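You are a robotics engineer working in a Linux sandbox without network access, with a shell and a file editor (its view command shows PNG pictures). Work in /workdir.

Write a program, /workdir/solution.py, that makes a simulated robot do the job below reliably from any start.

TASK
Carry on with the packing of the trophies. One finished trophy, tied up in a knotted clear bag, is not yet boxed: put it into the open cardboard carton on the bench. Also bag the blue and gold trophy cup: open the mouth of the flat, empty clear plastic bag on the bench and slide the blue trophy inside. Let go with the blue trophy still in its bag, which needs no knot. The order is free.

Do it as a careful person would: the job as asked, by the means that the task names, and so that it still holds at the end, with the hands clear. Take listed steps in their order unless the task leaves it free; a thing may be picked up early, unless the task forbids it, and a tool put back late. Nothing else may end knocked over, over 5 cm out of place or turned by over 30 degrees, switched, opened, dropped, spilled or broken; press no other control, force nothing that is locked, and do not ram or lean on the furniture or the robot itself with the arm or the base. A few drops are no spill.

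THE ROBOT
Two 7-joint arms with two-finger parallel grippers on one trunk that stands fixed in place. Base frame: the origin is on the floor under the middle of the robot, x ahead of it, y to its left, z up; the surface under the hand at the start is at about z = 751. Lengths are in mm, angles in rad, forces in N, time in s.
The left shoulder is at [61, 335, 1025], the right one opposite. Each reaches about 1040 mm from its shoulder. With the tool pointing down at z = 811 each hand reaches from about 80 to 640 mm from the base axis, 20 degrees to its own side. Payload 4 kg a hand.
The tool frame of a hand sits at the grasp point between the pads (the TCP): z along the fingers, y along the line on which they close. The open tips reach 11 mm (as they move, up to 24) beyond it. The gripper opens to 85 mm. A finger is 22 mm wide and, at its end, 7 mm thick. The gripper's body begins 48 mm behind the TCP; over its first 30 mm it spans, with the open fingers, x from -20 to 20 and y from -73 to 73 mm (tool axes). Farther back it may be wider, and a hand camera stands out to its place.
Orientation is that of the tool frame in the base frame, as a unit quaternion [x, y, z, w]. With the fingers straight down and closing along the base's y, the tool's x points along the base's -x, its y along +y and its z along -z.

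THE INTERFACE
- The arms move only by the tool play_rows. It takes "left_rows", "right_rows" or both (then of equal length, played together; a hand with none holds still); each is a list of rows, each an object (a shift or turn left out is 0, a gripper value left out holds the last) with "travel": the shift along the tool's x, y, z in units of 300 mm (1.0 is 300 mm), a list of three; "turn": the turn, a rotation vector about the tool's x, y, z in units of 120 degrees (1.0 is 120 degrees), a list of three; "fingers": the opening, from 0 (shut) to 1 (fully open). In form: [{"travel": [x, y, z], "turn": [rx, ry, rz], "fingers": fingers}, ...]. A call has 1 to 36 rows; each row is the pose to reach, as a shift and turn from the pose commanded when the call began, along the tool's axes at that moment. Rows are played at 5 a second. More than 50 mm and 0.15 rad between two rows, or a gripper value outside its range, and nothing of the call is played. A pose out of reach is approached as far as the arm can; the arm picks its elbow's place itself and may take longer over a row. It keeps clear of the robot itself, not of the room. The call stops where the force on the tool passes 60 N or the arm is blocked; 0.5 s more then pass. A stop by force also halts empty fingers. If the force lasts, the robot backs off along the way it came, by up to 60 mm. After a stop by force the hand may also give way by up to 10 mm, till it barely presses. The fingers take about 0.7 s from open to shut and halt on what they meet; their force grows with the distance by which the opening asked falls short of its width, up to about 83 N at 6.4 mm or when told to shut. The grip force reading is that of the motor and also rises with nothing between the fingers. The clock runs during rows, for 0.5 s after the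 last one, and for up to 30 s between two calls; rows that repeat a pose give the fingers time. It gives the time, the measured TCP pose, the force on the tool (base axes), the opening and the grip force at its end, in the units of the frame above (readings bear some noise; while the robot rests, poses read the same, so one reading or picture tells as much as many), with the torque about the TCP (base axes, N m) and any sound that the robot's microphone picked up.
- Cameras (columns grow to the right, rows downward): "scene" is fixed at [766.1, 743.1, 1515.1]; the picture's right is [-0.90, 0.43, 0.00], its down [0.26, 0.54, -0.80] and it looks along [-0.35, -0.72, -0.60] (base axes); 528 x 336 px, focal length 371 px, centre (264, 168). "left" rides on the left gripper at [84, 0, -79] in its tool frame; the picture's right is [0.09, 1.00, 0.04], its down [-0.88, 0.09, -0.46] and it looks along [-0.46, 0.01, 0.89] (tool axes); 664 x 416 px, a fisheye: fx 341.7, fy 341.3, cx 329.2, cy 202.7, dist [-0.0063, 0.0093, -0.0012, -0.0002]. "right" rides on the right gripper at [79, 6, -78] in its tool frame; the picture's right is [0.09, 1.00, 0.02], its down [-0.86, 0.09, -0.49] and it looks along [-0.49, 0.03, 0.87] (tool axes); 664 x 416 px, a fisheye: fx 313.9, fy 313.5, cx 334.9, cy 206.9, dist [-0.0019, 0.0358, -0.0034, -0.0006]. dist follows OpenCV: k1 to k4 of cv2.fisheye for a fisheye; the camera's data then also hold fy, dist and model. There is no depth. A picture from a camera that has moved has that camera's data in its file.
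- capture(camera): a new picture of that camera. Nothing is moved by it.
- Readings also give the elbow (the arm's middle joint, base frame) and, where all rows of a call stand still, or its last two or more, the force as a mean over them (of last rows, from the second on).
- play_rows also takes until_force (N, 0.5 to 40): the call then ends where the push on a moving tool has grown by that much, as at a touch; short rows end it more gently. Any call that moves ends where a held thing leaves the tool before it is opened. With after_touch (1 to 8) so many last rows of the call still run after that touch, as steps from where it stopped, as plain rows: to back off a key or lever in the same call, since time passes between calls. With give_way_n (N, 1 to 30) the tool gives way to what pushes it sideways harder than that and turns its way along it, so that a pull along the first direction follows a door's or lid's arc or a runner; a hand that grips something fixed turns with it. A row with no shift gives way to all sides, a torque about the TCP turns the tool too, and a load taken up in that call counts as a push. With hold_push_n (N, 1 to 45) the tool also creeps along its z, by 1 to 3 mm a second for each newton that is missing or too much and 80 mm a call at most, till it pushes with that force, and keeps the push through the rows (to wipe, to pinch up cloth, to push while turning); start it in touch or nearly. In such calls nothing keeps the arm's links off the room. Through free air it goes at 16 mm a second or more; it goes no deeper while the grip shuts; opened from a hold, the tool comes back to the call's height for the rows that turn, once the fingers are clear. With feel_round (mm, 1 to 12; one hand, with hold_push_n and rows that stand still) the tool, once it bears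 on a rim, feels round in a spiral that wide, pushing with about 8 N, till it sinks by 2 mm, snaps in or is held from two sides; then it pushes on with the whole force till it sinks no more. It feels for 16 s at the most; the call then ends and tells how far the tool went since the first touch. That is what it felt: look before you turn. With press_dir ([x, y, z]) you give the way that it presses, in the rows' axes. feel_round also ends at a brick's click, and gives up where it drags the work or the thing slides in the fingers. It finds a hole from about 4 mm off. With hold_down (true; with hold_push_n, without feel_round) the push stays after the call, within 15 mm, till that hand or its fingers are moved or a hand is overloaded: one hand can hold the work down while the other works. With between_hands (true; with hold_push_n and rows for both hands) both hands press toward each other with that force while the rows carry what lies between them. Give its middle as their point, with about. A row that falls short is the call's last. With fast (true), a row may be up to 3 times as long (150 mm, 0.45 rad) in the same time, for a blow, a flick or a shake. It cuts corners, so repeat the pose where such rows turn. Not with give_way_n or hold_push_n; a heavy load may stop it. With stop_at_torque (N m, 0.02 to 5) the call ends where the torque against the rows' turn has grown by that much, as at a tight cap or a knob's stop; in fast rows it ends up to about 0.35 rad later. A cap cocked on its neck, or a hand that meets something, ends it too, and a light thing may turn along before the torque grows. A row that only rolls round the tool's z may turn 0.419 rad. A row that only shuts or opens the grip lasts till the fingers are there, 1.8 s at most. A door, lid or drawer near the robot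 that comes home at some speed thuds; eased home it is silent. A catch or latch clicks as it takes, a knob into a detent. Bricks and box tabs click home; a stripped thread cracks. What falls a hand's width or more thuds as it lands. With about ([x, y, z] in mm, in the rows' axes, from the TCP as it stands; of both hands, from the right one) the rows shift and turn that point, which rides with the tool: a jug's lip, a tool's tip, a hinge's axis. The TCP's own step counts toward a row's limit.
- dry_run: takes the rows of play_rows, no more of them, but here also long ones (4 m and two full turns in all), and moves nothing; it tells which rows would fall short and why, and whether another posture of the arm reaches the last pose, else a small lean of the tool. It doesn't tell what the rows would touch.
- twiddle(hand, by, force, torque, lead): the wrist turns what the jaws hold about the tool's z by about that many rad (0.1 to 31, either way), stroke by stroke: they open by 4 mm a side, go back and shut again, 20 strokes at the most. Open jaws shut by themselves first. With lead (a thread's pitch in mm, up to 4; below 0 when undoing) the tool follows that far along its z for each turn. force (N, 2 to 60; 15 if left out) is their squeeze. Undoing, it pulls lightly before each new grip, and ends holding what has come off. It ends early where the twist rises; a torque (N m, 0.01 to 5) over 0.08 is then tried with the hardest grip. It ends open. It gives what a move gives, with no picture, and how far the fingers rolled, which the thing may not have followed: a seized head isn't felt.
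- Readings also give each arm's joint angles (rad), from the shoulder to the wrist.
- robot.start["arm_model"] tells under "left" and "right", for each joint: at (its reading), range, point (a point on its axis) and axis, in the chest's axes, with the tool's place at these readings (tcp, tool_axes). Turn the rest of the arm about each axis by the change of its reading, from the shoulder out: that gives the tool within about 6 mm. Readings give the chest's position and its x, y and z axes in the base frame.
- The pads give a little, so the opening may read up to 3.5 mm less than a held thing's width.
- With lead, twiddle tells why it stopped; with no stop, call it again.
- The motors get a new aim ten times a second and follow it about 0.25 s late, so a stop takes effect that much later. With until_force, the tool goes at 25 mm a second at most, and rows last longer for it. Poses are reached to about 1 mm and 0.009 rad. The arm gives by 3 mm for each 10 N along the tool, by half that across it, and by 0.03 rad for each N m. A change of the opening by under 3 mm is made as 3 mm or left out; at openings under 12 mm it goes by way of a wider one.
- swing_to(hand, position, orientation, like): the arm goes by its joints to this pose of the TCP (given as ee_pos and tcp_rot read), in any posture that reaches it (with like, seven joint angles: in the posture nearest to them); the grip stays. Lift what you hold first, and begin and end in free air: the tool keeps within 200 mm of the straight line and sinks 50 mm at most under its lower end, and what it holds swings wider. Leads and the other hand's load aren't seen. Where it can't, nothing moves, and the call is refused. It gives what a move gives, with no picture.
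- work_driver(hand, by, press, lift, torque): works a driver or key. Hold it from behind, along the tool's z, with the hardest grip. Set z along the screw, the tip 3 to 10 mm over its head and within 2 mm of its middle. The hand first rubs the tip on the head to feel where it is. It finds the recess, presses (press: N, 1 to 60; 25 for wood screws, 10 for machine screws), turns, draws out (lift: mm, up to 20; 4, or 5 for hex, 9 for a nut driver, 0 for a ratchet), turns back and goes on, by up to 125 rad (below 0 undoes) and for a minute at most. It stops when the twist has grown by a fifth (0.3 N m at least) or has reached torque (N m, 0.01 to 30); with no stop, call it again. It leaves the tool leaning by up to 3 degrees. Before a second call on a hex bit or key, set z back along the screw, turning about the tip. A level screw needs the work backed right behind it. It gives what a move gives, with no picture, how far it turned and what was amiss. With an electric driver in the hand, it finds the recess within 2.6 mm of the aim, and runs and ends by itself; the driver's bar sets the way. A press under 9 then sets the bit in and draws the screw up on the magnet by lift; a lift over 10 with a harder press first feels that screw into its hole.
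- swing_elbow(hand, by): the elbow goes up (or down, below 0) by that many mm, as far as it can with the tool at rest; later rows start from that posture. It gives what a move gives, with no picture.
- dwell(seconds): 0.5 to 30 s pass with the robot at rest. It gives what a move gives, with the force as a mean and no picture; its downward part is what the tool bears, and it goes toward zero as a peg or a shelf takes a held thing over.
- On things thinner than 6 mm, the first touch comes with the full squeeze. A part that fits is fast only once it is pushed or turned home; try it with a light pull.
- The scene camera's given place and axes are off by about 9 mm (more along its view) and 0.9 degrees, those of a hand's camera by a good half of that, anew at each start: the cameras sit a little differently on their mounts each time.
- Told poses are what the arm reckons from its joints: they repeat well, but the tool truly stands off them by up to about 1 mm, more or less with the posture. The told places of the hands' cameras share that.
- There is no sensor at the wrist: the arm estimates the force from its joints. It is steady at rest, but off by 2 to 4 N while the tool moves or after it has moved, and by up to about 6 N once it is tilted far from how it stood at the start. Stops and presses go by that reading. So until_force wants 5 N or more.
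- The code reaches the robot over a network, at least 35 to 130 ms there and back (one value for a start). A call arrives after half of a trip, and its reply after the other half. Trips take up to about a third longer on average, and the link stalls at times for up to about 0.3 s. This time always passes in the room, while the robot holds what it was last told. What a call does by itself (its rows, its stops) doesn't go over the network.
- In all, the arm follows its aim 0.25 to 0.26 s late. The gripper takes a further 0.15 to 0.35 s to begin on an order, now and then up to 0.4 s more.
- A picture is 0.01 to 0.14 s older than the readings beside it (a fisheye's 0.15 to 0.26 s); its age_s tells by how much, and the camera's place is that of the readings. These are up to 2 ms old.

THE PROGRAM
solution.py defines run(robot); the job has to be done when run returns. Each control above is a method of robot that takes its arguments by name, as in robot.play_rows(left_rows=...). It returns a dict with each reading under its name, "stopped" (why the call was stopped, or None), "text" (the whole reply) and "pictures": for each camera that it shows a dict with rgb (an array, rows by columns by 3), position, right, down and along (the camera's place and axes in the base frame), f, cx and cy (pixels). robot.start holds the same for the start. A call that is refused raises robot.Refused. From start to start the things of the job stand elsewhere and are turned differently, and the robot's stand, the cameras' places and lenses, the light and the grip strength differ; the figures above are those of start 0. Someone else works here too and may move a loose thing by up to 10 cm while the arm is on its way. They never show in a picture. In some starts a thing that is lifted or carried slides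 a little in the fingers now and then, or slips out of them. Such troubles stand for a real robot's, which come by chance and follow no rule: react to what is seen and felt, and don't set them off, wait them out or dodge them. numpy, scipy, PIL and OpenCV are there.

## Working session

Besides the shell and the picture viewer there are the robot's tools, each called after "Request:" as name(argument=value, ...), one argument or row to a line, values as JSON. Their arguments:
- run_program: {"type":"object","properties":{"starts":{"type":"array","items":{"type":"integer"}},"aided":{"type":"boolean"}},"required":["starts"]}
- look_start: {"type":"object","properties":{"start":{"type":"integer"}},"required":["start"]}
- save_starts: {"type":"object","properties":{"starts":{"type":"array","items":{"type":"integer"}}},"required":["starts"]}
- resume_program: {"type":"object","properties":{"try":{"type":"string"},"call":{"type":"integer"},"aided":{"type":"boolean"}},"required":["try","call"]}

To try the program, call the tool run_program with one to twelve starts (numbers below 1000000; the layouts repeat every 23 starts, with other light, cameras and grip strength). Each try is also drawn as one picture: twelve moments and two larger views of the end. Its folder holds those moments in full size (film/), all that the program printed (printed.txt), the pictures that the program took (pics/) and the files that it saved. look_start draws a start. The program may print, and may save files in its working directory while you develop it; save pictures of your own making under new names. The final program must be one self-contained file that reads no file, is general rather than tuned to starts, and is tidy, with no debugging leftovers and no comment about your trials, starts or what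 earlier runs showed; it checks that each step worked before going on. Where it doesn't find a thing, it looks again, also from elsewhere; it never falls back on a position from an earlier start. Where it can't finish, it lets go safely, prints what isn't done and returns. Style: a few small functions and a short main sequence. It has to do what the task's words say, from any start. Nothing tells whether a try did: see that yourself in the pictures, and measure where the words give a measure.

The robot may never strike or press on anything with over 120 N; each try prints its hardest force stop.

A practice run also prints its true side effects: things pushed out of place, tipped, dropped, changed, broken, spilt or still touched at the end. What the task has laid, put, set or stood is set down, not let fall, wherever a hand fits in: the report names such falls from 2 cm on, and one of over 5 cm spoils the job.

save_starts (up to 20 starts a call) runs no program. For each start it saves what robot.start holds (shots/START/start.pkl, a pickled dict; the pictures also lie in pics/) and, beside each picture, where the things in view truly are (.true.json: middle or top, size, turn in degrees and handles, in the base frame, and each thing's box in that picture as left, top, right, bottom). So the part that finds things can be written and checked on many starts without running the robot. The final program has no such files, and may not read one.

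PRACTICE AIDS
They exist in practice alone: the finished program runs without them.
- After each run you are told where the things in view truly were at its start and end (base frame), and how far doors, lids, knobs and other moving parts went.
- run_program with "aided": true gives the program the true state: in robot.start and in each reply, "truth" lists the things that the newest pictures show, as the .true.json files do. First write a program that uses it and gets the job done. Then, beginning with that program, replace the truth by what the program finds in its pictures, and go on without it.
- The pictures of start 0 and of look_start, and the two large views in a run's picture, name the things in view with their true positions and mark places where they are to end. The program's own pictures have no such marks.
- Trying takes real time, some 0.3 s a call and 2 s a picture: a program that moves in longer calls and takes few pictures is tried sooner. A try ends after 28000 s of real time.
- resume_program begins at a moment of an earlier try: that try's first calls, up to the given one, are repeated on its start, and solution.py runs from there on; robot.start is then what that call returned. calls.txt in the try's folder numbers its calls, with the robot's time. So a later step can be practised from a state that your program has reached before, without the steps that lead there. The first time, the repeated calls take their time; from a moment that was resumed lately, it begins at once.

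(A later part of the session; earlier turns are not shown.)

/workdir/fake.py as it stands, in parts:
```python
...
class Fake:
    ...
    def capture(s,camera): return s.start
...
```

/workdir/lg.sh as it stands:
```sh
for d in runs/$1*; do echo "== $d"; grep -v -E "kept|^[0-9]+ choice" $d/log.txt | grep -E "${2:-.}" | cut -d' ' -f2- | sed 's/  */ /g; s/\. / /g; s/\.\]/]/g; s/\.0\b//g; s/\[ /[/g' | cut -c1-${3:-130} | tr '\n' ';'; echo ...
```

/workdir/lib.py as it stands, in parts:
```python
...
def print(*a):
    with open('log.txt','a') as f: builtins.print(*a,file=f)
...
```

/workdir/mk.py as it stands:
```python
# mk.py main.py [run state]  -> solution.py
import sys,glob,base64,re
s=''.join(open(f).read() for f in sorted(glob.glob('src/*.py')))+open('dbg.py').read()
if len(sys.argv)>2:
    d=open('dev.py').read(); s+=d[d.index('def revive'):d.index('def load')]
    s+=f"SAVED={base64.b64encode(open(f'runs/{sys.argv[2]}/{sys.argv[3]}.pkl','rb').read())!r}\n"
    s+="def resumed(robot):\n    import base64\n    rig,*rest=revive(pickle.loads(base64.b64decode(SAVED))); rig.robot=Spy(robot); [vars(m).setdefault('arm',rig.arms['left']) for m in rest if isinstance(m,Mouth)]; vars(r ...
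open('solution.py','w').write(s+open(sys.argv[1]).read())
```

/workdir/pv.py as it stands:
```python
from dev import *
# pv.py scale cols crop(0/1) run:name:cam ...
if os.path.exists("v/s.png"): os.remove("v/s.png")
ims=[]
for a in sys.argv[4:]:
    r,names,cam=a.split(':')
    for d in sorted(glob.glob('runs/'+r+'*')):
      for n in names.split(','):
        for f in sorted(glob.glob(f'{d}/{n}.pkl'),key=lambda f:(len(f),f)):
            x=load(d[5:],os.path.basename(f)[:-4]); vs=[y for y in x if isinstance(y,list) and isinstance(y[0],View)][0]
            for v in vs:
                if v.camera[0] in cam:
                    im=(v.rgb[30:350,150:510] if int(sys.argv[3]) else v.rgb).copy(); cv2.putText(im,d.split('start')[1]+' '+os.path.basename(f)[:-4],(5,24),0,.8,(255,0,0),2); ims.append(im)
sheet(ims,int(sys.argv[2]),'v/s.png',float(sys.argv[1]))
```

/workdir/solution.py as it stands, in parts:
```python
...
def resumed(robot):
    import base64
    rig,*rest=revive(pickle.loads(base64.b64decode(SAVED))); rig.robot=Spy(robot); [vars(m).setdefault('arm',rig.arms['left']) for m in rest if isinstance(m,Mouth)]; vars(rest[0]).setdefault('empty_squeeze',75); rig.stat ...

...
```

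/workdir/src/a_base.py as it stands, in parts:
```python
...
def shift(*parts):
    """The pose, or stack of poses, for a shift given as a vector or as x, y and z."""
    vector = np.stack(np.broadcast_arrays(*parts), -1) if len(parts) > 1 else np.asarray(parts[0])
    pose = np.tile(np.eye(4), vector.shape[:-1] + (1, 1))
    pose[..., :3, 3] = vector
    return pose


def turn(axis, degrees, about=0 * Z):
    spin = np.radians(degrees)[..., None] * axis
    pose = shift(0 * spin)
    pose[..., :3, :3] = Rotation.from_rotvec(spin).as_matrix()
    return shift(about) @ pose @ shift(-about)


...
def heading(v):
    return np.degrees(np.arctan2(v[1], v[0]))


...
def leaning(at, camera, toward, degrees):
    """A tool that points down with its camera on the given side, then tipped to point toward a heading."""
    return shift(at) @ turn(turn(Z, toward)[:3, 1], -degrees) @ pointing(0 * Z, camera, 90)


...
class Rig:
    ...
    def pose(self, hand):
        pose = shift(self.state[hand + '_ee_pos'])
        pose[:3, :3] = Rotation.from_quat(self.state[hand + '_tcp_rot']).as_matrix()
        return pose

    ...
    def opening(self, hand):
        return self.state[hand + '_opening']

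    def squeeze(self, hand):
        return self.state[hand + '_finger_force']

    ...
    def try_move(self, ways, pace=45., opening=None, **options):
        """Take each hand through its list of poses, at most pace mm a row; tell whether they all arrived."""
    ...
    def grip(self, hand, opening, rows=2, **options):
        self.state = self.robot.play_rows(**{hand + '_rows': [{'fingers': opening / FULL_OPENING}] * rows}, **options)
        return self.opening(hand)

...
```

```bash
cd /workdir && tail -1 runs/082_start104/log.txt | cut -c1-300; cat > e48.py <<'E'

def run(robot):
    rig,bench=resumed(robot); k=bench.scale
    def truth():
        tr=[x for x in robot.capture(camera='scene')['truth'] if 'knot' in x['name']][0]; return np.array([*tr['centre'],tr['yaw'],tr['tilt']])
    yaw0=heading(-rig.pose('right')[:3,0])-truth()[3]
    go=lambda *p,**o: rig.try_move({'right':p},**o)
    go(shift(70*Z)@rig.pose('right'))
    for z in 105,85,65,45,20,-10,-40,-70,-100:
        t=truth(); f=shift(t[0],t[1],bench.height)@turn(Z,yaw0+t[3]); g=lambda h:f@leaning([z*k,-5,h],180,0,0); out=[]
        if not go(g(100),opening=0): print(z,'far'); continue
        go(g(40),pace=3,until_force=6); top=round(rig.pose('right')[2,3]-bench.height-24); go(g(100)); rig.grip('right',85)
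        for h in 24,34,44,54:
            go(g(h))
            for o in range(min(82,int(125-z*.7)),10,-4):
                rig.grip('right',o,1)
                if rig.squeeze('right')>6: break
            out.append((rig.opening('right'),round(rig.pose('right')[2,3]-bench.height))); rig.grip('right',85,1)
        go(g(100)); print(z,'top',top,out,truth()-t)
E
python mk.py e48.py 080_start104 state1
```

```text
63 SHORT call 16 4 {'right': (2, [1.2, 1.39, 0.21, 0.03, -0.2, 1.71, 0.59], [-1.0, -1.0, 1.0])} right hand out of reach, approached as far as the arm can: row 1 (row 1: joint 4 at its end (1 is at the shoulder); short by 5.0 mm and 0.0 rad) right joints allow a turn about the tool's z of: [3.665, -2
```

Request:
resume_program(
  try="080_start104",
  call=39,
  aided=true,
)

```text
start 104: the program ran to its end; ended at 334 s after 210 calls; force stops 0; side effects: the hand isn't clear of packed; stock cup lies mostly off the cloth; picture: runs/083_start104/film.png
truly, at the start (base frame, mm): knotted trophy pack middle [321.0, 344.0, 764.0], turned 13.0 degrees; packing carton middle [789.0, -457.0, 810.0], turned 5.0 degrees; trophy cup middle [396.0, -156.0, 772.0], turned 97.0 degrees; clear plastic bag middle [638.0, 126.0, 743.0]; packing carton left flap middle [610.0, -471.0, 937.0], turned to 125.0 degrees (shut 0.0, open 125.0)
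truly, at the end (base frame, mm): knotted trophy pack middle [319.0, 422.0, 764.0], turned 10.0 degrees; packing carton middle [789.0, -457.0, 810.0], turned 5.0 degrees; trophy cup middle [396.0, -156.0, 772.0], turned 97.0 degrees; clear plastic bag middle [638.0, 126.0, 743.0]; trophy cup middle [514.0, 391.0, 772.0], turned -74.0 degrees; trophy lid middle [478.0, 589.0, 756.0], turned 16.0 degrees; trophy lid middle [457.0, 663.0, 756.0], turned 16.0 degrees; lid tray middle [505.0, 637.0, 752.0], turned 16.0 degrees; trophy lid middle [553.0, 610.0, 756.0], turned 16.0 degrees
truly, parts that move: packing carton left flap turns from 0 (shut) to 125 (open) degrees: 125 at the start, 125 to 125 on the way, 125 at the end
105 top 43 [(38.4, 25), (40.0, 35), (27.5, 50), (24.0, 52)] [ 0. 11.  0. -1.  0.]
85 top 50 [(48.3, 25), (42.2, 37), (29.4, 51), (30.1, 50)] [-2. 20.  0.  0.  0.]
65 top 56 [(54.7, 25), (42.2, 40), (42.9, 42), (27.2, 58)] [ 1. 18.  0. -1.  0.]
45 top 62 [(57.6, 31), (56.0, 29), (38.7, 51), (26.2, 61)] [-1. 29.  0. -1.  0.]
20 far
-10 far
-40 far
-70 far
-100 far
```

```bash
cd /workdir && bash lg.sh 080_start110 "pinch|feed|in hand|STOP|SHORT|SETB|bare|find tro" 150 | sed 's/the force on the tool//g'; grep kept runs/080_start110/log.txt | tr '\n' ' '; bash lg.sh 080 "pinch|bare|SHORT|in hand" 64 | sed 's/in hand.\{5,40\}\] 0/0/' | tr -d '\n' | sed 's/== runs.080_start/\n/g'; python pv.py .7 6 1 080_start110:feed[1-6]:l 080_start110:feed[1-6]:r
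```

```text
== runs/080_start110
find trophy 0.5 [398 -291 769];pinch 35 [23 -5] (1.3, 95.5) 1.3 95;find trophy 0.57 [-0 -4 -4];in hand [5.3 -0.5 -3.7 -0.8 -0.6] 0.28 foot [[3 2 -4]];feed -25 True (1.3, [1, -1, -2]) (6.1, [2, -0, -3]);feed 35 True (1.3, [0, 1, -1]) (6.1, [2, -1, -1]);feed 85 True (1.3, [-0, -1, -3]) (6.1, [0, -1, -3]);feed 135 True (1.3, [0, -2, -0]) (6.1, [-0, -3, -3]);feed 185 True (1.3, [3, -3, -4]) (6.1, [-1, 1, 1]);STOP call 117 play_rows row 3 (right hand):  changed by as much as [-1.4, -0.6, -1.4] [-1.2, -1.8, -2.3];feed 235 False (1.3, [-1, -1, -1]) (3.5, [-1, -2, -2]);STOP call 121 play_rows row 11 (left hand):  passed its limit at 60 [1.3, -1.1, 0.8] [1.8, -3.6, -3.6];SETBACK the trophy is caught in the bag 235.3;SHORT call 122 2 {'right': (24, [1.1, 0.92, -0.3, 2.22, -1.42, -1.4, 1.75], [23, -6, -18])} right joints allow a turn about the tool's z of: [4.887, -;STOP call 123 play_rows row 14 (left hand):  passed its limit at 90 [-1.8, -0.4, -0.5] [-0.8, 0.7, 1.5];SHORT call 124 20 {'right': (24, [0.42, 0.2, -0.76, 2.53, -1.34, -0.74, 2.23], [2, -1, -1])} right hand out of reach, approached as far as the arm can;find trophy 0.32 [486 -25 769];find trophy 0.38 [485 -25 769];STOP call 154 play_rows row 17 (left hand): the arm was blocked; the commanded pose is n [0.3, -0.3, -0.6] [-0.5, -2.1, -1];STOP call 155 play_rows row 2 (left hand):  changed by as much as w [0.3, -0.3, -0.8] [-0.5, -2.2, -1.1];SETBACK the trophy lies where the left hand cannot take it 334.6;SETBACK the trophy lies where the left hand cannot take it 359.8;
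146 kept above 1 at call 46 215 kept boxed 1 at call 53 237 kept state 1 at call 57 524 kept ready 1 at call 96 730 kept fed 1 at call 120 
101pinch 35 [22 -5] (1.5, 40.4) 1.5 40.3;0.39 foot [[-0 1 -3]];SHORT call 112 2 {'left': (5, [0.53, 0.73, 0.06, 1.35, -0.04, 1.;in hand [0.7 -0.3 3.5 0.1 -0 ] 0.38 foot [[1 -1 4]];bare 0;end bare 0.001;
102pinch 40 [26 -4] (1.2, 5.3) 0.9 45;0.17 foot [[8 -4 0]];bare 0;end bare 0.005;
104pinch 34 [22 -4] (1.3, 94.7) 1.3 94.8;0.26 foot [[-3 -1 5]];bare 0;end bare 0.004;
106pinch 39 [24 -5] (1.7, 0.5) 0 65.2;pinch 43 [42 -8] (1.7, 81.7) 1.7 81.3;0.2 foot [[6 -1 -1]];bare 0;end bare 0.005;
110pinch 35 [23 -5] (1.3, 95.5) 1.3 95;0.28 foot [[3 2 -4]];SHORT call 122 2 {'right': (24, [1.1, 0.92, -0.3, 2.22, -1.42, -;SHORT call 124 20 {'right': (24, [0.42, 0.2, -0.76, 2.53, -1.34,;
111pinch 40 [24 -6] (1.1, 7.2) 0.9 28.4;0.24 foot [[-0 3 -3]];bare 0;end bare 0.009;
114pinch 34 [21 -4] (1.2, 64.3) 1.2 64.5;0.23 foot [[1 -0 1]];bare 0;end bare 0;
92pinch 35 [22 -3] (1.3, 59.6) 1.3 59.2;0.29 foot [[1 0 7]];in hand [1.7 1.4 2.1 -0.1 1.3] 0.25 foot [[7 2 2]];bare 0;end bare 0.021;
96pinch 38 [24 -6] (1.5, 5.9) 1.5 32.1;0.34 foot [[4 -2 4]];bare 0;end bare 0.001;
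99pinch 40 [24 -5] (1.3, 3.2) 0.4 88;0.22 foot [[1 -1 -2]];bare 0;end bare 0.006;
```

View /workdir/v/s.png

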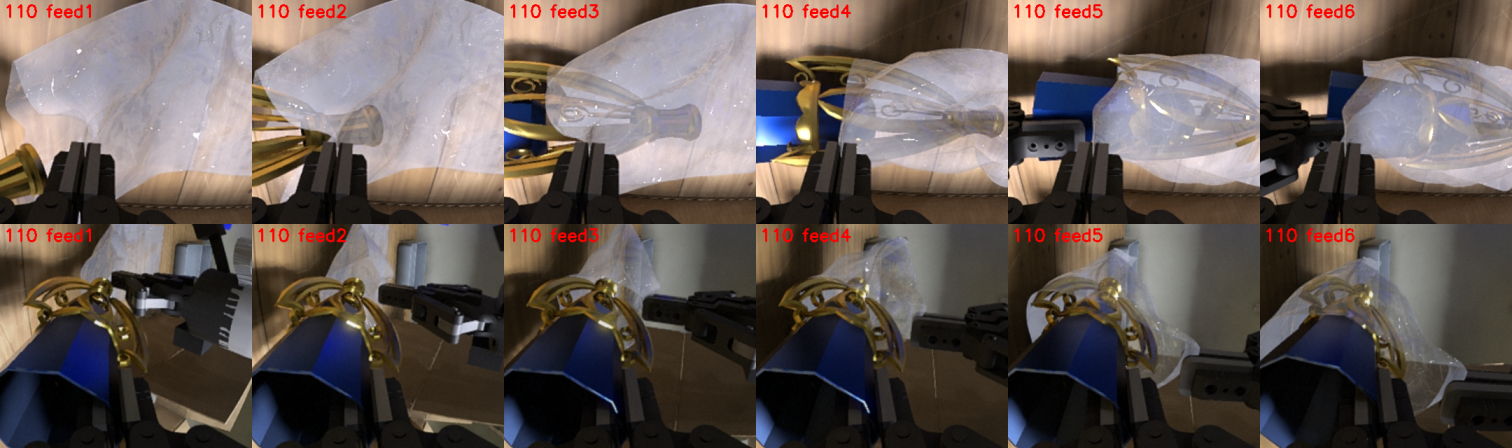

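```bash
cd /workdir && wc -l src/*.py dbg.py mk.py && cat src/a_base.py src/b_view.py
```

```text
  228 src/a_base.py
  123 src/b_view.py
  185 src/c_find.py
  139 src/d_plan.py
  205 src/e_look.py
   55 src/f_pack.py
  228 src/g_bag.py
   36 src/h_main.py
   33 dbg.py
    8 mk.py
 1240 total
"""Box the knotted trophy pack and slide the blue trophy into the flat bag.

Poses are 4 x 4 matrices in the base frame; lengths are in mm, angles in degrees, joints in rad.
The sizes of things are nominal ones and are multiplied by the measured scale of the workplace.
"""
import itertools
from types import SimpleNamespace

import cv2
import numpy as np
from scipy import ndimage, optimize
from scipy.spatial.distance import cdist
from scipy.spatial.transform import Rotation

X, Y, Z = np.eye(3)
HANDS = ('left', 'right')
FULL_OPENING = 85.
EMPTY = .2  # shut fingers that read no more than this hold nothing


class Setback(Exception):
    """A step did not work."""


# ---------------------------------------------------------------- geometry

def unit(v):
    return v / np.linalg.norm(v, axis=-1, keepdims=True)


def shift(*parts):
    """The pose, or stack of poses, for a shift given as a vector or as x, y and z."""
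    vector = np.stack(np.broadcast_arrays(*parts), -1) if len(parts) > 1 else np.asarray(parts[0])
    pose = np.tile(np.eye(4), vector.shape[:-1] + (1, 1))
    pose[..., :3, 3] = vector
    return pose


def turn(axis, degrees, about=0 * Z):
    spin = np.radians(degrees)[..., None] * axis
    pose = shift(0 * spin)
    pose[..., :3, :3] = Rotation.from_rotvec(spin).as_matrix()
    return shift(about) @ pose @ shift(-about)


def inverse(pose):
    return np.linalg.inv(pose)


def place(pose):
    return pose[..., :3, 3]


def apply(pose, points):
    """Points (n, 3) given in a frame, or in each of many frames, as seen from the base."""
    return np.asarray(points, float) @ np.swapaxes(pose[..., :3, :3], -1, -2) + pose[..., None, :3, 3]


def heading(v):
    return np.degrees(np.arctan2(v[1], v[0]))


def pointing(at, yaw, pitch):
    """A frame whose z points along yaw and pitch degrees below level; its x (the camera's side) is on top."""
    return shift(at) @ turn(Z, yaw) @ turn(Y, pitch - 90) @ turn(X, 180)


def leaning(at, camera, toward, degrees):
    """A tool that points down with its camera on the given side, then tipped to point toward a heading."""
    return shift(at) @ turn(turn(Z, toward)[:3, 1], -degrees) @ pointing(0 * Z, camera, 90)


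def difference(a, b):
    """The shift and the rotation vector, in a's axes, that lead from pose a to pose b."""
    step = inverse(a) @ b
    return place(step), Rotation.from_matrix(step[..., :3, :3]).as_rotvec()


def between(a, b, count):
    """Evenly spaced poses after a, up to b; a and b may be stacks of poses."""
    travel, spin = difference(a, b)
    return [a @ shift(travel * part) @ turn(spin, np.degrees(part)) for part in np.arange(1, count + 1) / count]


def steps(a, b, length, angle):
    """How many steps of at most that length (mm) and angle (rad) lead from a to b."""
    travel, spin = (np.linalg.norm(v, axis=-1).max() for v in difference(a, b))
    return int(max(travel / length, spin / angle)) + 1


# ---------------------------------------------------------------- the robot

class Arm:
    """The kinematics of one arm, for many postures at once."""

    def __init__(self, start, hand):
        model = start['arm_model'][hand]
        chest = shift(start['chest position'])
        chest[:3, :3] = np.transpose(start['chest axes'])
        self.zero, self.limits = np.array(model['at']), (np.array(model['range']) + [.08, -.08]).T
        self.limits[0, 3] = .3
        self.points, self.axes = apply(chest, model['point']), unit(np.array(model['axis']) @ chest[:3, :3].T)
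        self.tool = shift(*apply(chest, [model['tcp']]))
        self.tool[:3, :3] = Rotation.from_quat(start[hand + '_tcp_rot']).as_matrix()
        self.shoulder = self.points[1]

    def forward(self, joints):
        """The tool's poses, a point on each joint's axis and those axes."""
        link, points, axes = shift(0 * joints[:, :3]), [], []
        for point, axis, angles in zip(self.points, self.axes, np.degrees(joints - self.zero).T):
            points.append(apply(link, [point])[:, 0])
            axes.append(link[:, :3, :3] @ axis)
            link = link @ turn(axis, angles, point)
        return link @ self.tool, np.stack(points, 1), np.stack(axes, 1)

    def follow(self, joints, goals, rounds=3):
        """The postures reached by the least joint motion, as the robot does it, and the mm they fall short."""
        for remaining in range(rounds, -1, -1):
            tool, points, axes = self.forward(joints)
            spin = Rotation.from_matrix(goals[:, :3, :3] @ np.swapaxes(tool[:, :3, :3], 1, 2)).as_rotvec()
            error = np.hstack([(place(goals) - place(tool)) / 300, spin])
            if not remaining:
                return joints, 300 * np.linalg.norm(error, axis=1)
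            effect = np.concatenate([np.cross(axes, place(tool)[:, None] - points) / 300, axes], 2)
            damped = np.swapaxes(effect, 1, 2) @ effect + 1e-3 * np.eye(6)
            step = (effect @ np.linalg.solve(damped, error[..., None]))[..., 0]
            step /= np.maximum(1, np.abs(step).max(1, keepdims=True) / .4)
            joints = np.clip(joints + step, *self.limits)

    def upright(self, goals):
        """The postures with the elbow up, and the wrist bent back for a level tool, and the mm they fall short."""
        (stretched,), (points,), (axes,) = self.forward(np.zeros((1, 7)))
        upper, fore, hand = np.linalg.norm(np.diff([*points[1::2], place(stretched)], axis=0), axis=1)
        x, y, z = (place(goals) - hand * goals[:, :3, 2] - self.shoulder).T
        bend = np.arccos(np.clip((x ** 2 + y ** 2 + z ** 2 - upper ** 2 - fore ** 2) / (2 * upper * fore), -1, .99))
        swing = np.arctan2(y, x)
        bow = np.arctan2(np.hypot(x, y), z) - np.arctan2(fore * np.sin(bend), upper + fore * np.cos(bend))
        forearm = Rotation.from_euler('ZY', np.column_stack([swing, bow + bend]))
        wrist = (forearm.inv() * Rotation.from_matrix(goals[:, :3, :3] @ stretched[:3, :3].T)).as_euler('ZYZ')
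        wrist = np.where(goals[:, 2, 2:3] > -.5, wrist * [1, -1, 1] - np.sign(wrist) * [np.pi, 0, np.pi], wrist)
        joints = np.column_stack([swing, bow, 0 * bow, bend, wrist])
        return self.follow(joints * np.sign(axes.sum(1)), goals)


class Rig:
    """The robot's controls, in terms of poses."""

    def __init__(self, robot):
        self.robot, self.state = robot, robot.start
        self.arms = {hand: Arm(robot.start, hand) for hand in HANDS}
        self.mounts = {camera: np.zeros(6) for camera in HANDS + ('scene',)}
        self.held = dict.fromkeys(HANDS)  # the held thing's frame in the tool frame
        self.trails = {}  # for a hand that holds something: its poses since it took it

    def pose(self, hand):
        pose = shift(self.state[hand + '_ee_pos'])
        pose[:3, :3] = Rotation.from_quat(self.state[hand + '_tcp_rot']).as_matrix()
        return pose

    def joints(self, hand):
        return np.array(self.state[hand + '_joint angles'])

    def opening(self, hand):
        return self.state[hand + '_opening']

    def squeeze(self, hand):
        return self.state[hand + '_finger_force']

    def force(self, hand):
        return np.array(self.state[hand + '_ft_force'])

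    def look(self, *cameras):
        self.state = self.robot.dwell(seconds=.5)
        return [View(self.robot.capture(camera=camera)['pictures'][camera], camera, self) for camera in cameras]

    def try_move(self, ways, pace=45., opening=None, **options):
        """Take each hand through its list of poses, at most pace mm a row; tell whether they all arrived."""
        ends = {hand: [self.pose(hand)] + list(way) for hand, way in ways.items()}
        paths = {hand: [] for hand in ways}
        for leg in range(len(next(iter(ways.values())))):
            count = max(steps(*way[leg:leg + 2], pace, min(.135, .03 + pace / 400)) for way in ends.values())
            for hand, way in ends.items():
                paths[hand] += between(*way[leg:leg + 2], count)
        if opening is not None:
            options['fingers'] = opening / FULL_OPENING
        count = len(next(iter(paths.values())))
        pieces = [slice(first, first + 24) for first in range(0, count, 24)] + [slice(-1, None)] * (count > 12)
        return all(self.play({hand: np.array(path[piece]) for hand, path in paths.items()}, **options)
                   <= (1 if piece is pieces[-1] else 4) for piece in pieces)

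    def play(self, paths, fingers=None, **options):
        """Play one row for each pose; tell by how many small steps the hands missed the last one."""
        extra = {} if fingers is None else {'fingers': fingers}
        rows = {hand + '_rows': [dict(travel=(travel / 300).tolist(), turn=(np.degrees(spin) / 120).tolist(), **extra)
                                 for travel, spin in zip(*difference(self.pose(hand), path))]
                for hand, path in paths.items()}
        self.state = self.robot.play_rows(**rows, **options)
        for hand, path in paths.items():
            reached = np.linalg.norm(place(path - self.pose(hand)), axis=1).argmin()
            self.trails.get(hand, []).extend(path[:reached + 1])
        return np.inf if self.state['stopped'] else max(steps(self.pose(hand), paths[hand][-1], 8, .06) for hand in paths)

    def move(self, hand, *way, **options):
        if not self.try_move({hand: way}, **options):
            raise Setback(f'the {hand} hand did not get there ({self.state["stopped"] or "out of reach"})')

    def grip(self, hand, opening, rows=2, **options):
        self.state = self.robot.play_rows(**{hand + '_rows': [{'fingers': opening / FULL_OPENING}] * rows}, **options)
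        return self.opening(hand)

    def swing(self, hand, joints):
        """Go to a posture by the joints, in hops so short that the tool keeps to the way planned."""
        now = self.joints(hand)
        hops = np.linspace(now, joints, int(np.abs(joints - now).max() / .7 + 1.97))[1:]
        for hop, pose in zip(hops, self.arms[hand].forward(hops)[0]):
            self.state = self.robot.swing_to(hand=hand, position=place(pose).tolist(), like=hop.tolist(),
                                             orientation=Rotation.from_matrix(pose[:3, :3]).as_quat().tolist())
            if self.state['stopped']:
                raise Setback(f'the {hand} arm was stopped ({self.state["stopped"]})')
            self.trails.get(hand, []).append(pose)

    def untwist(self, hand):
        """Bring the arm into its upright posture while the tool stays where it is."""
        pose, arm, now = self.pose(hand)[None], self.arms[hand], self.joints(hand)
        change = arm.upright(pose)[0] - now
        hops = int(np.abs(change).max() / .6 + .65)
        for hop in range(1, hops + 1):
            self.swing(hand, arm.follow(now + change * hop / hops, pose, 8)[0][0])

# ---------------------------------------------------------------- pictures

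def blur(image, sigma):
    return cv2.GaussianBlur(image, (0, 0), sigma)


def mounted(pose, error):
    """A camera's pose, corrected by a shift and a rotation vector in its own axes."""
    step = shift(error[:3])
    step[:3, :3] = cv2.Rodrigues(error[3:])[0]
    return pose @ step


class View:
    """One picture with its camera, and maps of it that hardly depend on the light's strength."""

    def __init__(self, picture, camera, rig):
        self.camera, self.mounts = camera, rig.mounts
        self.told = shift(picture['position'])
        self.told[:3, :3] = np.transpose([picture['right'], picture['down'], picture['along']])
        self.focal = np.array([picture['f'], picture.get('fy', picture['f'])])
        self.centre = np.array([picture['cx'], picture['cy']]) - .5
        self.angles = np.linspace(0, 1.45, 600)
        self.radii = (self.angles * np.polyval([*picture['dist'][::-1], 1], self.angles ** 2)
                      if 'dist' in picture else np.tan(self.angles))
        self.rgb = np.ascontiguousarray(picture['rgb'], np.uint8)
        red, green, blue = np.moveaxis(np.log(blur(np.float32(self.rgb), .7) + 10), 2, 0)
        self.light = (red + green + blue) / 3
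        self.usable = self.clear_of_gripper(rig) if camera in HANDS else np.ones(red.shape, bool)
        wood = (red > blue + .15) & (red > np.median(red)) | (red - blue == (red - blue).max())
        self.blueness, self.greenness = (tint - np.median(tint[wood]) for tint in (blue - green, green - red))
        self.blue = np.clip((self.blueness + self.greenness - .55) / .3, 0, 1) * np.clip((blue - red) / .25, 0, 1)
        self.gold = np.clip((-self.blueness - .15) / .2, 0, 1)
        self.film = (self.blueness + self.greenness) * (1 - self.blue)

    @property
    def pose(self):
        return mounted(self.told, self.mounts[self.camera])

    def clear_of_gripper(self, rig):
        in_tool = inverse(rig.pose(self.camera)) @ self.told
        rays = self.rays(np.dstack(np.indices(self.light.shape)[::-1])) @ in_tool[:3, :3].T
        reach = (in_tool[0, 3] - 5) / np.maximum(-rays[..., :1], 1e-3)
        _, across, along = np.moveaxis(place(in_tool) + rays * reach, 2, 0)
        beside = np.abs(across) - rig.opening(self.camera) / 2
        gripper = (along < np.interp(beside, [16, 27, 80], [42, 4, -40])) & ((beside > -8) | (along < -35))
        black = ndimage.binary_opening(self.rgb.max(2) < 4, iterations=2)
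        return ~gripper & ~ndimage.binary_dilation(black, iterations=5)

    def rays(self, pixels):
        """Unit rays in the camera's axes."""
        flat = (pixels - self.centre) / self.focal
        radius = np.linalg.norm(flat, axis=-1, keepdims=True) + 1e-9
        angle = np.interp(radius, self.radii, self.angles)
        return np.concatenate([flat / radius * np.sin(angle), np.cos(angle)], -1)

    def pixels(self, points):
        pose = self.pose
        local = (points - place(pose)) @ pose[:3, :3]
        radius = np.linalg.norm(local[..., :2], axis=-1, keepdims=True) + 1e-9
        spread = np.interp(np.arctan2(radius, local[..., 2:]), self.angles, self.radii, right=9)
        return self.centre + self.focal * spread * local[..., :2] / radius

    def at(self, image, points):
        """A map's values where the points appear; NaN where they can't be seen."""
        pixels = np.float32(self.pixels(points)).reshape(-1, points.shape[-2], 2)
        masked = np.where(self.usable, np.float32(image), np.float32('nan'))
        return cv2.remap(masked, pixels, None, cv2.INTER_LINEAR, borderValue=np.nan).reshape(points.shape[:-1])


def plane(frame, reach_x, reach_y, pitch):
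    """A grid of points on a frame's xy plane, indexed [x, y]."""
    x, y = (np.arange(-int(reach / pitch), int(reach / pitch) + 1) * pitch for reach in (reach_x, reach_y))
    return place(frame) + x[:, None, None] * frame[:3, 0] + y[:, None] * frame[:3, 1]


def matched_rays(views):
    """For the features that two views share: the views' numbers and the two rays."""
    sift, features, pairs, rays = cv2.SIFT_create(contrastThreshold=.012), [], [], []
    for view in views:
        spots, codes = sift.detectAndCompute(cv2.cvtColor(view.rgb, cv2.COLOR_RGB2GRAY), np.uint8(view.usable))
        features.append((view.rays(np.array([spot.pt for spot in spots]) - .25), codes))
    for i, j in itertools.combinations(range(len(views)), 2):
        for best, second in cv2.BFMatcher().knnMatch(features[i][1], features[j][1], k=2):
            if best.distance < .78 * second.distance:
                pairs.append((i, j))
                rays.append((features[i][0][best.queryIdx], features[j][0][best.trainIdx]))
    return np.array(pairs), np.array(rays)


def calibrate(rig, views):
    """Find how the cameras truly sit on their mounts: rays to the same feature must meet."""
    pairs, rays = matched_rays(views)
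    usual = np.array([3.5, 3.5, 7, .006, .006, .006]) * [[1], [1], [1.7]]

    def misses(errors):
        rig.mounts.update(zip(rig.mounts, errors.reshape(3, 6) * usual))
        poses = np.array([view.pose for view in views])[pairs]
        a, b = np.einsum('nkij,nkj->kni', poses[..., :3, :3], rays)
        base = place(poses[:, 1]) - place(poses[:, 0])
        lever = np.linalg.norm(np.cross(base, a), axis=1) + np.linalg.norm(np.cross(base, b), axis=1) + 100
        return 450 * (np.cross(a, b) * base).sum(1) / lever

    errors = np.zeros(18)
    for tolerance in (6, 3, 1.5, 1, .7, .7):
        weights = 1 / (1 + (misses(errors) / tolerance) ** 2) / tolerance
        errors = optimize.least_squares(lambda e: np.r_[weights * misses(e), e], errors).x
    misses(errors)


def bench_height(views):
    """The height at which the grain of the bench lines up in all views."""
    def agreement(height, pitch):
        grid = plane(shift(540, 0, height), 260, 420, pitch)
        tops = [view.at(blur(view.light, pitch / 3), grid) for view in views]
        grain = np.nan_to_num([np.tanh((top - blur(top, 2)) / .015) for top in tops])
        return (grain.sum(0) ** 2).sum() / (grain ** 2).sum()

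    lowest = min(view.pose[2, 3] for view in views)
    rough = max(np.arange(lowest - 620, lowest - 220, 5), key=lambda height: agreement(height, 5))
    return max(rough + np.arange(-8, 8.1, .5), key=lambda height: agreement(height, 2))
```

```bash
cd /workdir && cat src/c_find.py
```

```text
# ---------------------------------------------------------------- finding things

BENCH_HEIGHT, BAG_LENGTH, BAG_WIDTH = 756., 311., 160.


def lying(guesses, height):
    """Frames on the bench for rows of x, y and heading."""
    return shift(guesses[..., 0], guesses[..., 1], height) @ turn(Z, guesses[..., 2])


def every(*ranges):
    return np.array(list(itertools.product(*ranges)), float)


def around(frame, pitch, *others):
    """Rows of x, y and heading for the places to which a thing may have been moved."""
    return every(*(middle + np.arange(-5, 6) * pitch for middle in frame[:2, 3]),
                 heading(frame[:3, 0]) + np.arange(-24, 25, 8), *others)


def search(score, guesses, spread, keep=48, rounds=9):
    """Refine the best guesses by ever smaller random steps; score gets the rows and how coarse they are (1 to 0)."""
    def rate(rows, coarse):
        return np.concatenate([score(rows[i:i + 2000], coarse) for i in range(0, len(rows), 2000)])

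    random, values = np.random.default_rng(0), rate(guesses, 1)
    for coarse in .68 ** np.arange(rounds):
        seeds = guesses[np.argsort(-values)[:max(3, int(keep * coarse))]]
        tries = seeds[:, None] + coarse * np.multiply(spread, random.normal(size=(len(seeds), 60, len(spread))))
        tries[:, 0] = seeds
        rated = rate(tries.reshape(-1, len(spread)), coarse).reshape(len(seeds), -1)
        guesses, values = tries[np.arange(len(seeds)), rated.argmax(1)], rated.max(1)
    return guesses[values.argmax()], values.max()


def carton_panels():
    """The corners of the carton's walls and open flaps, in its own frame."""
    for side, out, half, height, angle in ((270, 140, 145, 145, 140), (180, 145, 139, 142, 125),
                                           (90, 140, 145, 145, 96), (0, 145, 139, 142, 104)):
        foot, fold = np.array([out, 0, 0]), np.array([out, 0, height])
        tip = fold + 139 * turn(Y, angle)[:3, :3] @ -X
        for low, high in ((foot, fold), (fold, tip)):
            yield apply(turn(Z, side), [low - half * Y, low + half * Y, high + half * Y, high - half * Y])


def edge_distances(view, bins):
    """For each of several directions, how far each pixel is from an edge that runs that way."""
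    dx, dy = (cv2.Sobel(blur(view.light, 1), -1, *order) * 100 for order in ((1, 0), (0, 1)))
    edges = (cv2.Canny(np.int16(dx), np.int16(dy), 14, 36, L2gradient=True) > 0) & view.usable
    direction = np.arctan2(dx, -dy)
    return np.array([cv2.distanceTransform(np.uint8(~edges | (np.abs(np.sin(direction - angle)) > .26)), cv2.DIST_L2, 3)
                     for angle in np.arange(bins) * np.pi / bins])


def find_carton(views, height, scale, near=None):
    """The carton's frame and scale, from the edges of its walls and flaps, and how well they fit."""
    bins, panels = 12, np.array(list(carton_panels()))
    edges = np.concatenate([panels[:, [1, 2]], panels[:, [2, 3]], panels[1::2, [3, 0]], panels[::2, [0, 1]]])
    distances = [edge_distances(view, bins) for view in views]

    def score(guesses, coarse):
        marks = np.linspace(edges[:, 0], edges[:, 1], 5 if coarse == 1 else 9, axis=1)[:, 1:-1]
        points = apply(lying(guesses, height), marks.reshape(-1, 3) * guesses[:, 3, None, None])
        total = 0
        for view, distance in zip(views, distances):
            pixels = view.pixels(points).reshape(len(guesses), *marks.shape[:2], 2)
            run = np.gradient(pixels, axis=2)
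            direction = np.rint(np.arctan2(run[..., 1], run[..., 0]) * bins / np.pi).astype(int) % bins
            inside = np.clip(pixels, 0, np.subtract(view.usable.shape[::-1], 1))
            column, row = np.moveaxis(np.rint(inside).astype(int), 3, 0)
            seen = view.usable[row, column] & (inside == pixels).all(3)
            support = 1 / (1 + (distance[direction, row, column] / (1.5 + 9 * coarse)) ** 2)
            total += (seen * (support - .1 - .25 * coarse)).mean((1, 2))
        return total / len(views)

    if near is None:
        guesses = every(range(420, 1080, 32), range(-820, -60, 32), range(0, 360, 8), [scale])
        quarters = search(score, guesses, [16, 16, 4, .01])[0] + np.outer(range(0, 360, 90), [0, 0, 1, 0])
        best, fit = search(score, np.repeat(quarters, 4, 0), [10, 10, 3, .01])
    else:
        best, fit = search(score, around(near, 22, [scale]), [12, 12, 4, 0])
    return lying(best, height), best[3], fit


# The ends of round things, from the tip inward: rows of (distance from the middle toward the foot, radius).
TROPHY_CUP = np.array([(-113, 30), (-106, 29.4), (-95, 28.5), (-84, 27.6), (-73, 26.7)])
TROPHY_FOOT = np.array([(113.5, 13.5), (110, 13.5), (100, 11), (93, 11)])
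PACK_TOP = np.array([(-119, 33), (-110, 33), (-85, 38.5), (-60, 40), (-35, 41), (-10, 37)])
PACK_FOOT = np.array([(119, 16.5), (110, 16.5), (90, 19), (65, 24.5), (40, 28), (15, 34)])


def axis_frame(frame, scale):
    """For a round thing that lies at a bench frame: the frame at its middle whose z runs toward its foot."""
    return frame @ pointing(26 * scale * Z, 0, 6)


def outline(view, axes, shape, grow):
    """For many poses of a round thing: points on the outline of one of its ends, pushed outward by grow."""
    along, radii = axes[:, None, :3, 2], shape[:, 1:]
    middles, outward = place(axes)[:, None] + shape[:, :1] * along, np.sign(shape[0, 0]) * along
    sight = unit(middles - place(view.pose))
    side = unit(np.cross(along, sight))
    bulge = np.cross(along, side) * np.sign((sight * outward).sum(2, keepdims=True))
    flanks = [(middles + sign * (radii + grow) * side)[:, 1:] for sign in (-1, 1)]
    tip = [(middles + radii * (part * side + np.sqrt(1 - part ** 2) * bulge) + grow * outward)[:, :1]
           for part in np.linspace(-.75, .75, 6)]
    return np.concatenate(flanks + tip, 1)


def contrast(view, image, axes, shape, margin):
    """By how much a map is higher just inside an outline than just outside it."""
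    inner, outer = (view.at(image, outline(view, axes, shape, grow)) for grow in (-margin, margin))
    return inner - outer


def along_axis(view, image, axes, first, last):
    return view.at(image, apply(axes, np.linspace(first, last, 8)[:, None] * Z))


def seen_mean(samples):
    """The mean of each row over all views; what could not be seen counts a little against it."""
    samples = np.hstack(samples)
    return np.nansum(samples, 1) / np.where(np.isnan(samples), .3, 1).sum(1)


def trophy_fit(views, axes, scale, coarse):
    cup, foot, stem = [], [], []
    for view in views:
        blue, gold = (blur(image, 1 + 4 * coarse) for image in (view.blue, view.gold))
        cup.append(contrast(view, blue, axes, TROPHY_CUP * scale, 2.5 + 12 * coarse))
        foot.append(contrast(view, gold, axes, TROPHY_FOOT * scale, 2.5 + 8 * coarse))
        stem.append(along_axis(view, gold - .3, axes, 0, 110 * scale))
    return .6 * seen_mean(cup) + .25 * seen_mean(foot) + (.1 + .3 * coarse) * seen_mean(stem)


def pack_fit(views, axes, scale, coarse):
    film, bare = [], []
    for view in views:
        milky, shiny = blur(view.greenness + .3 * view.blueness, 1 + 4 * coarse), blur(view.blue + view.gold, 4)
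        for end in (PACK_TOP * scale, PACK_FOOT * scale):
            film.append(np.tanh(contrast(view, milky, axes, end, 8 + 10 * coarse) / .04 - .7))
            bare += [view.at(shiny, outline(view, axes, end, grow)) for grow in (-20, 12)]
    return seen_mean(film) - 2 * np.maximum(seen_mean(bare) - .05, 0)


def find_round(fit, views, bench, near=None):
    """The axis frame of the trophy or the pack, lying on the bench outside the carton, and how well it fits."""
    def score(guesses, coarse):
        axes = axis_frame(lying(guesses, bench.height), bench.scale)
        moved = 0 if near is None else np.linalg.norm(apply(axes - near, [100 * Z, -100 * Z]), axis=2).max(1)
        return fit(views, axes, bench.scale, coarse) - np.interp(moved, [20, 100], [0, .1])

    guesses = every(range(200, 860, 22), range(-700, 700, 22), range(0, 360, 15))
    guesses = guesses[np.abs(apply(inverse(bench.carton), guesses)[:, :2]).max(1) > 165 * bench.scale]
    if near is not None:
        guesses = guesses[np.linalg.norm(guesses[:, :2] - near[:2, 3], axis=1) < 140]
    best, value = search(score, guesses, [9, 9, 6])
    return axis_frame(lying(best, bench.height), bench.scale), value


def find_bag(views, height, scale, near=None):
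    """The frame at the middle of the flat bag, with x from its mouth to its closed end, and how well it fits."""
    half = np.array([BAG_LENGTH, BAG_WIDTH, 0]) * scale / 2
    border = np.array([(x, y, 0) for x in (-1, 1) for y in (-.7, -.25, .25, .7)] +
                      [(x, y, 0) for y in (-1, 1) for x in np.linspace(-.85, .85, 7)])

    def score(guesses, coarse):
        inner, outer = (apply(lying(guesses, height + 2), border * half + np.fix(border) * sign * (6 + 14 * coarse))
                        for sign in (-1, 1))
        films = [(view, blur(view.film, 2 + 4 * coarse)) for view in views]
        return seen_mean([np.tanh((view.at(film, inner) - view.at(film, outer)) / .2) for view, film in films])

    guesses = every(range(440, 1000, 22), range(-350, 450, 22), range(-48, 49, 8)) if near is None else around(near, 22)
    best, value = search(score, guesses, [9, 9, 3])
    return lying(best, height), value


def front_edge(view, bag, scale):
    """The frame at the middle of the edge of the bag's mouth, which may bulge or be drawn askew."""
    mouth, film = bag @ shift(-BAG_LENGTH * scale / 2, 0, 0), blur(view.film, 2)
    across = np.nan_to_num(view.at(film, plane(mouth @ shift(30, 0, 3), 10, 110, 1))).mean(0) > .2
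    mouth = mouth @ shift(0, np.sum(np.flatnonzero(across) - 110) / max(across.sum(), 1), 0)
    along = np.nan_to_num(view.at(film, plane(mouth @ shift(3 * Z), 45, 10, 1))).mean(1)
    return mouth @ shift(np.argmax(along[8:] - along[:-8]) - 41, 0, 0)
```

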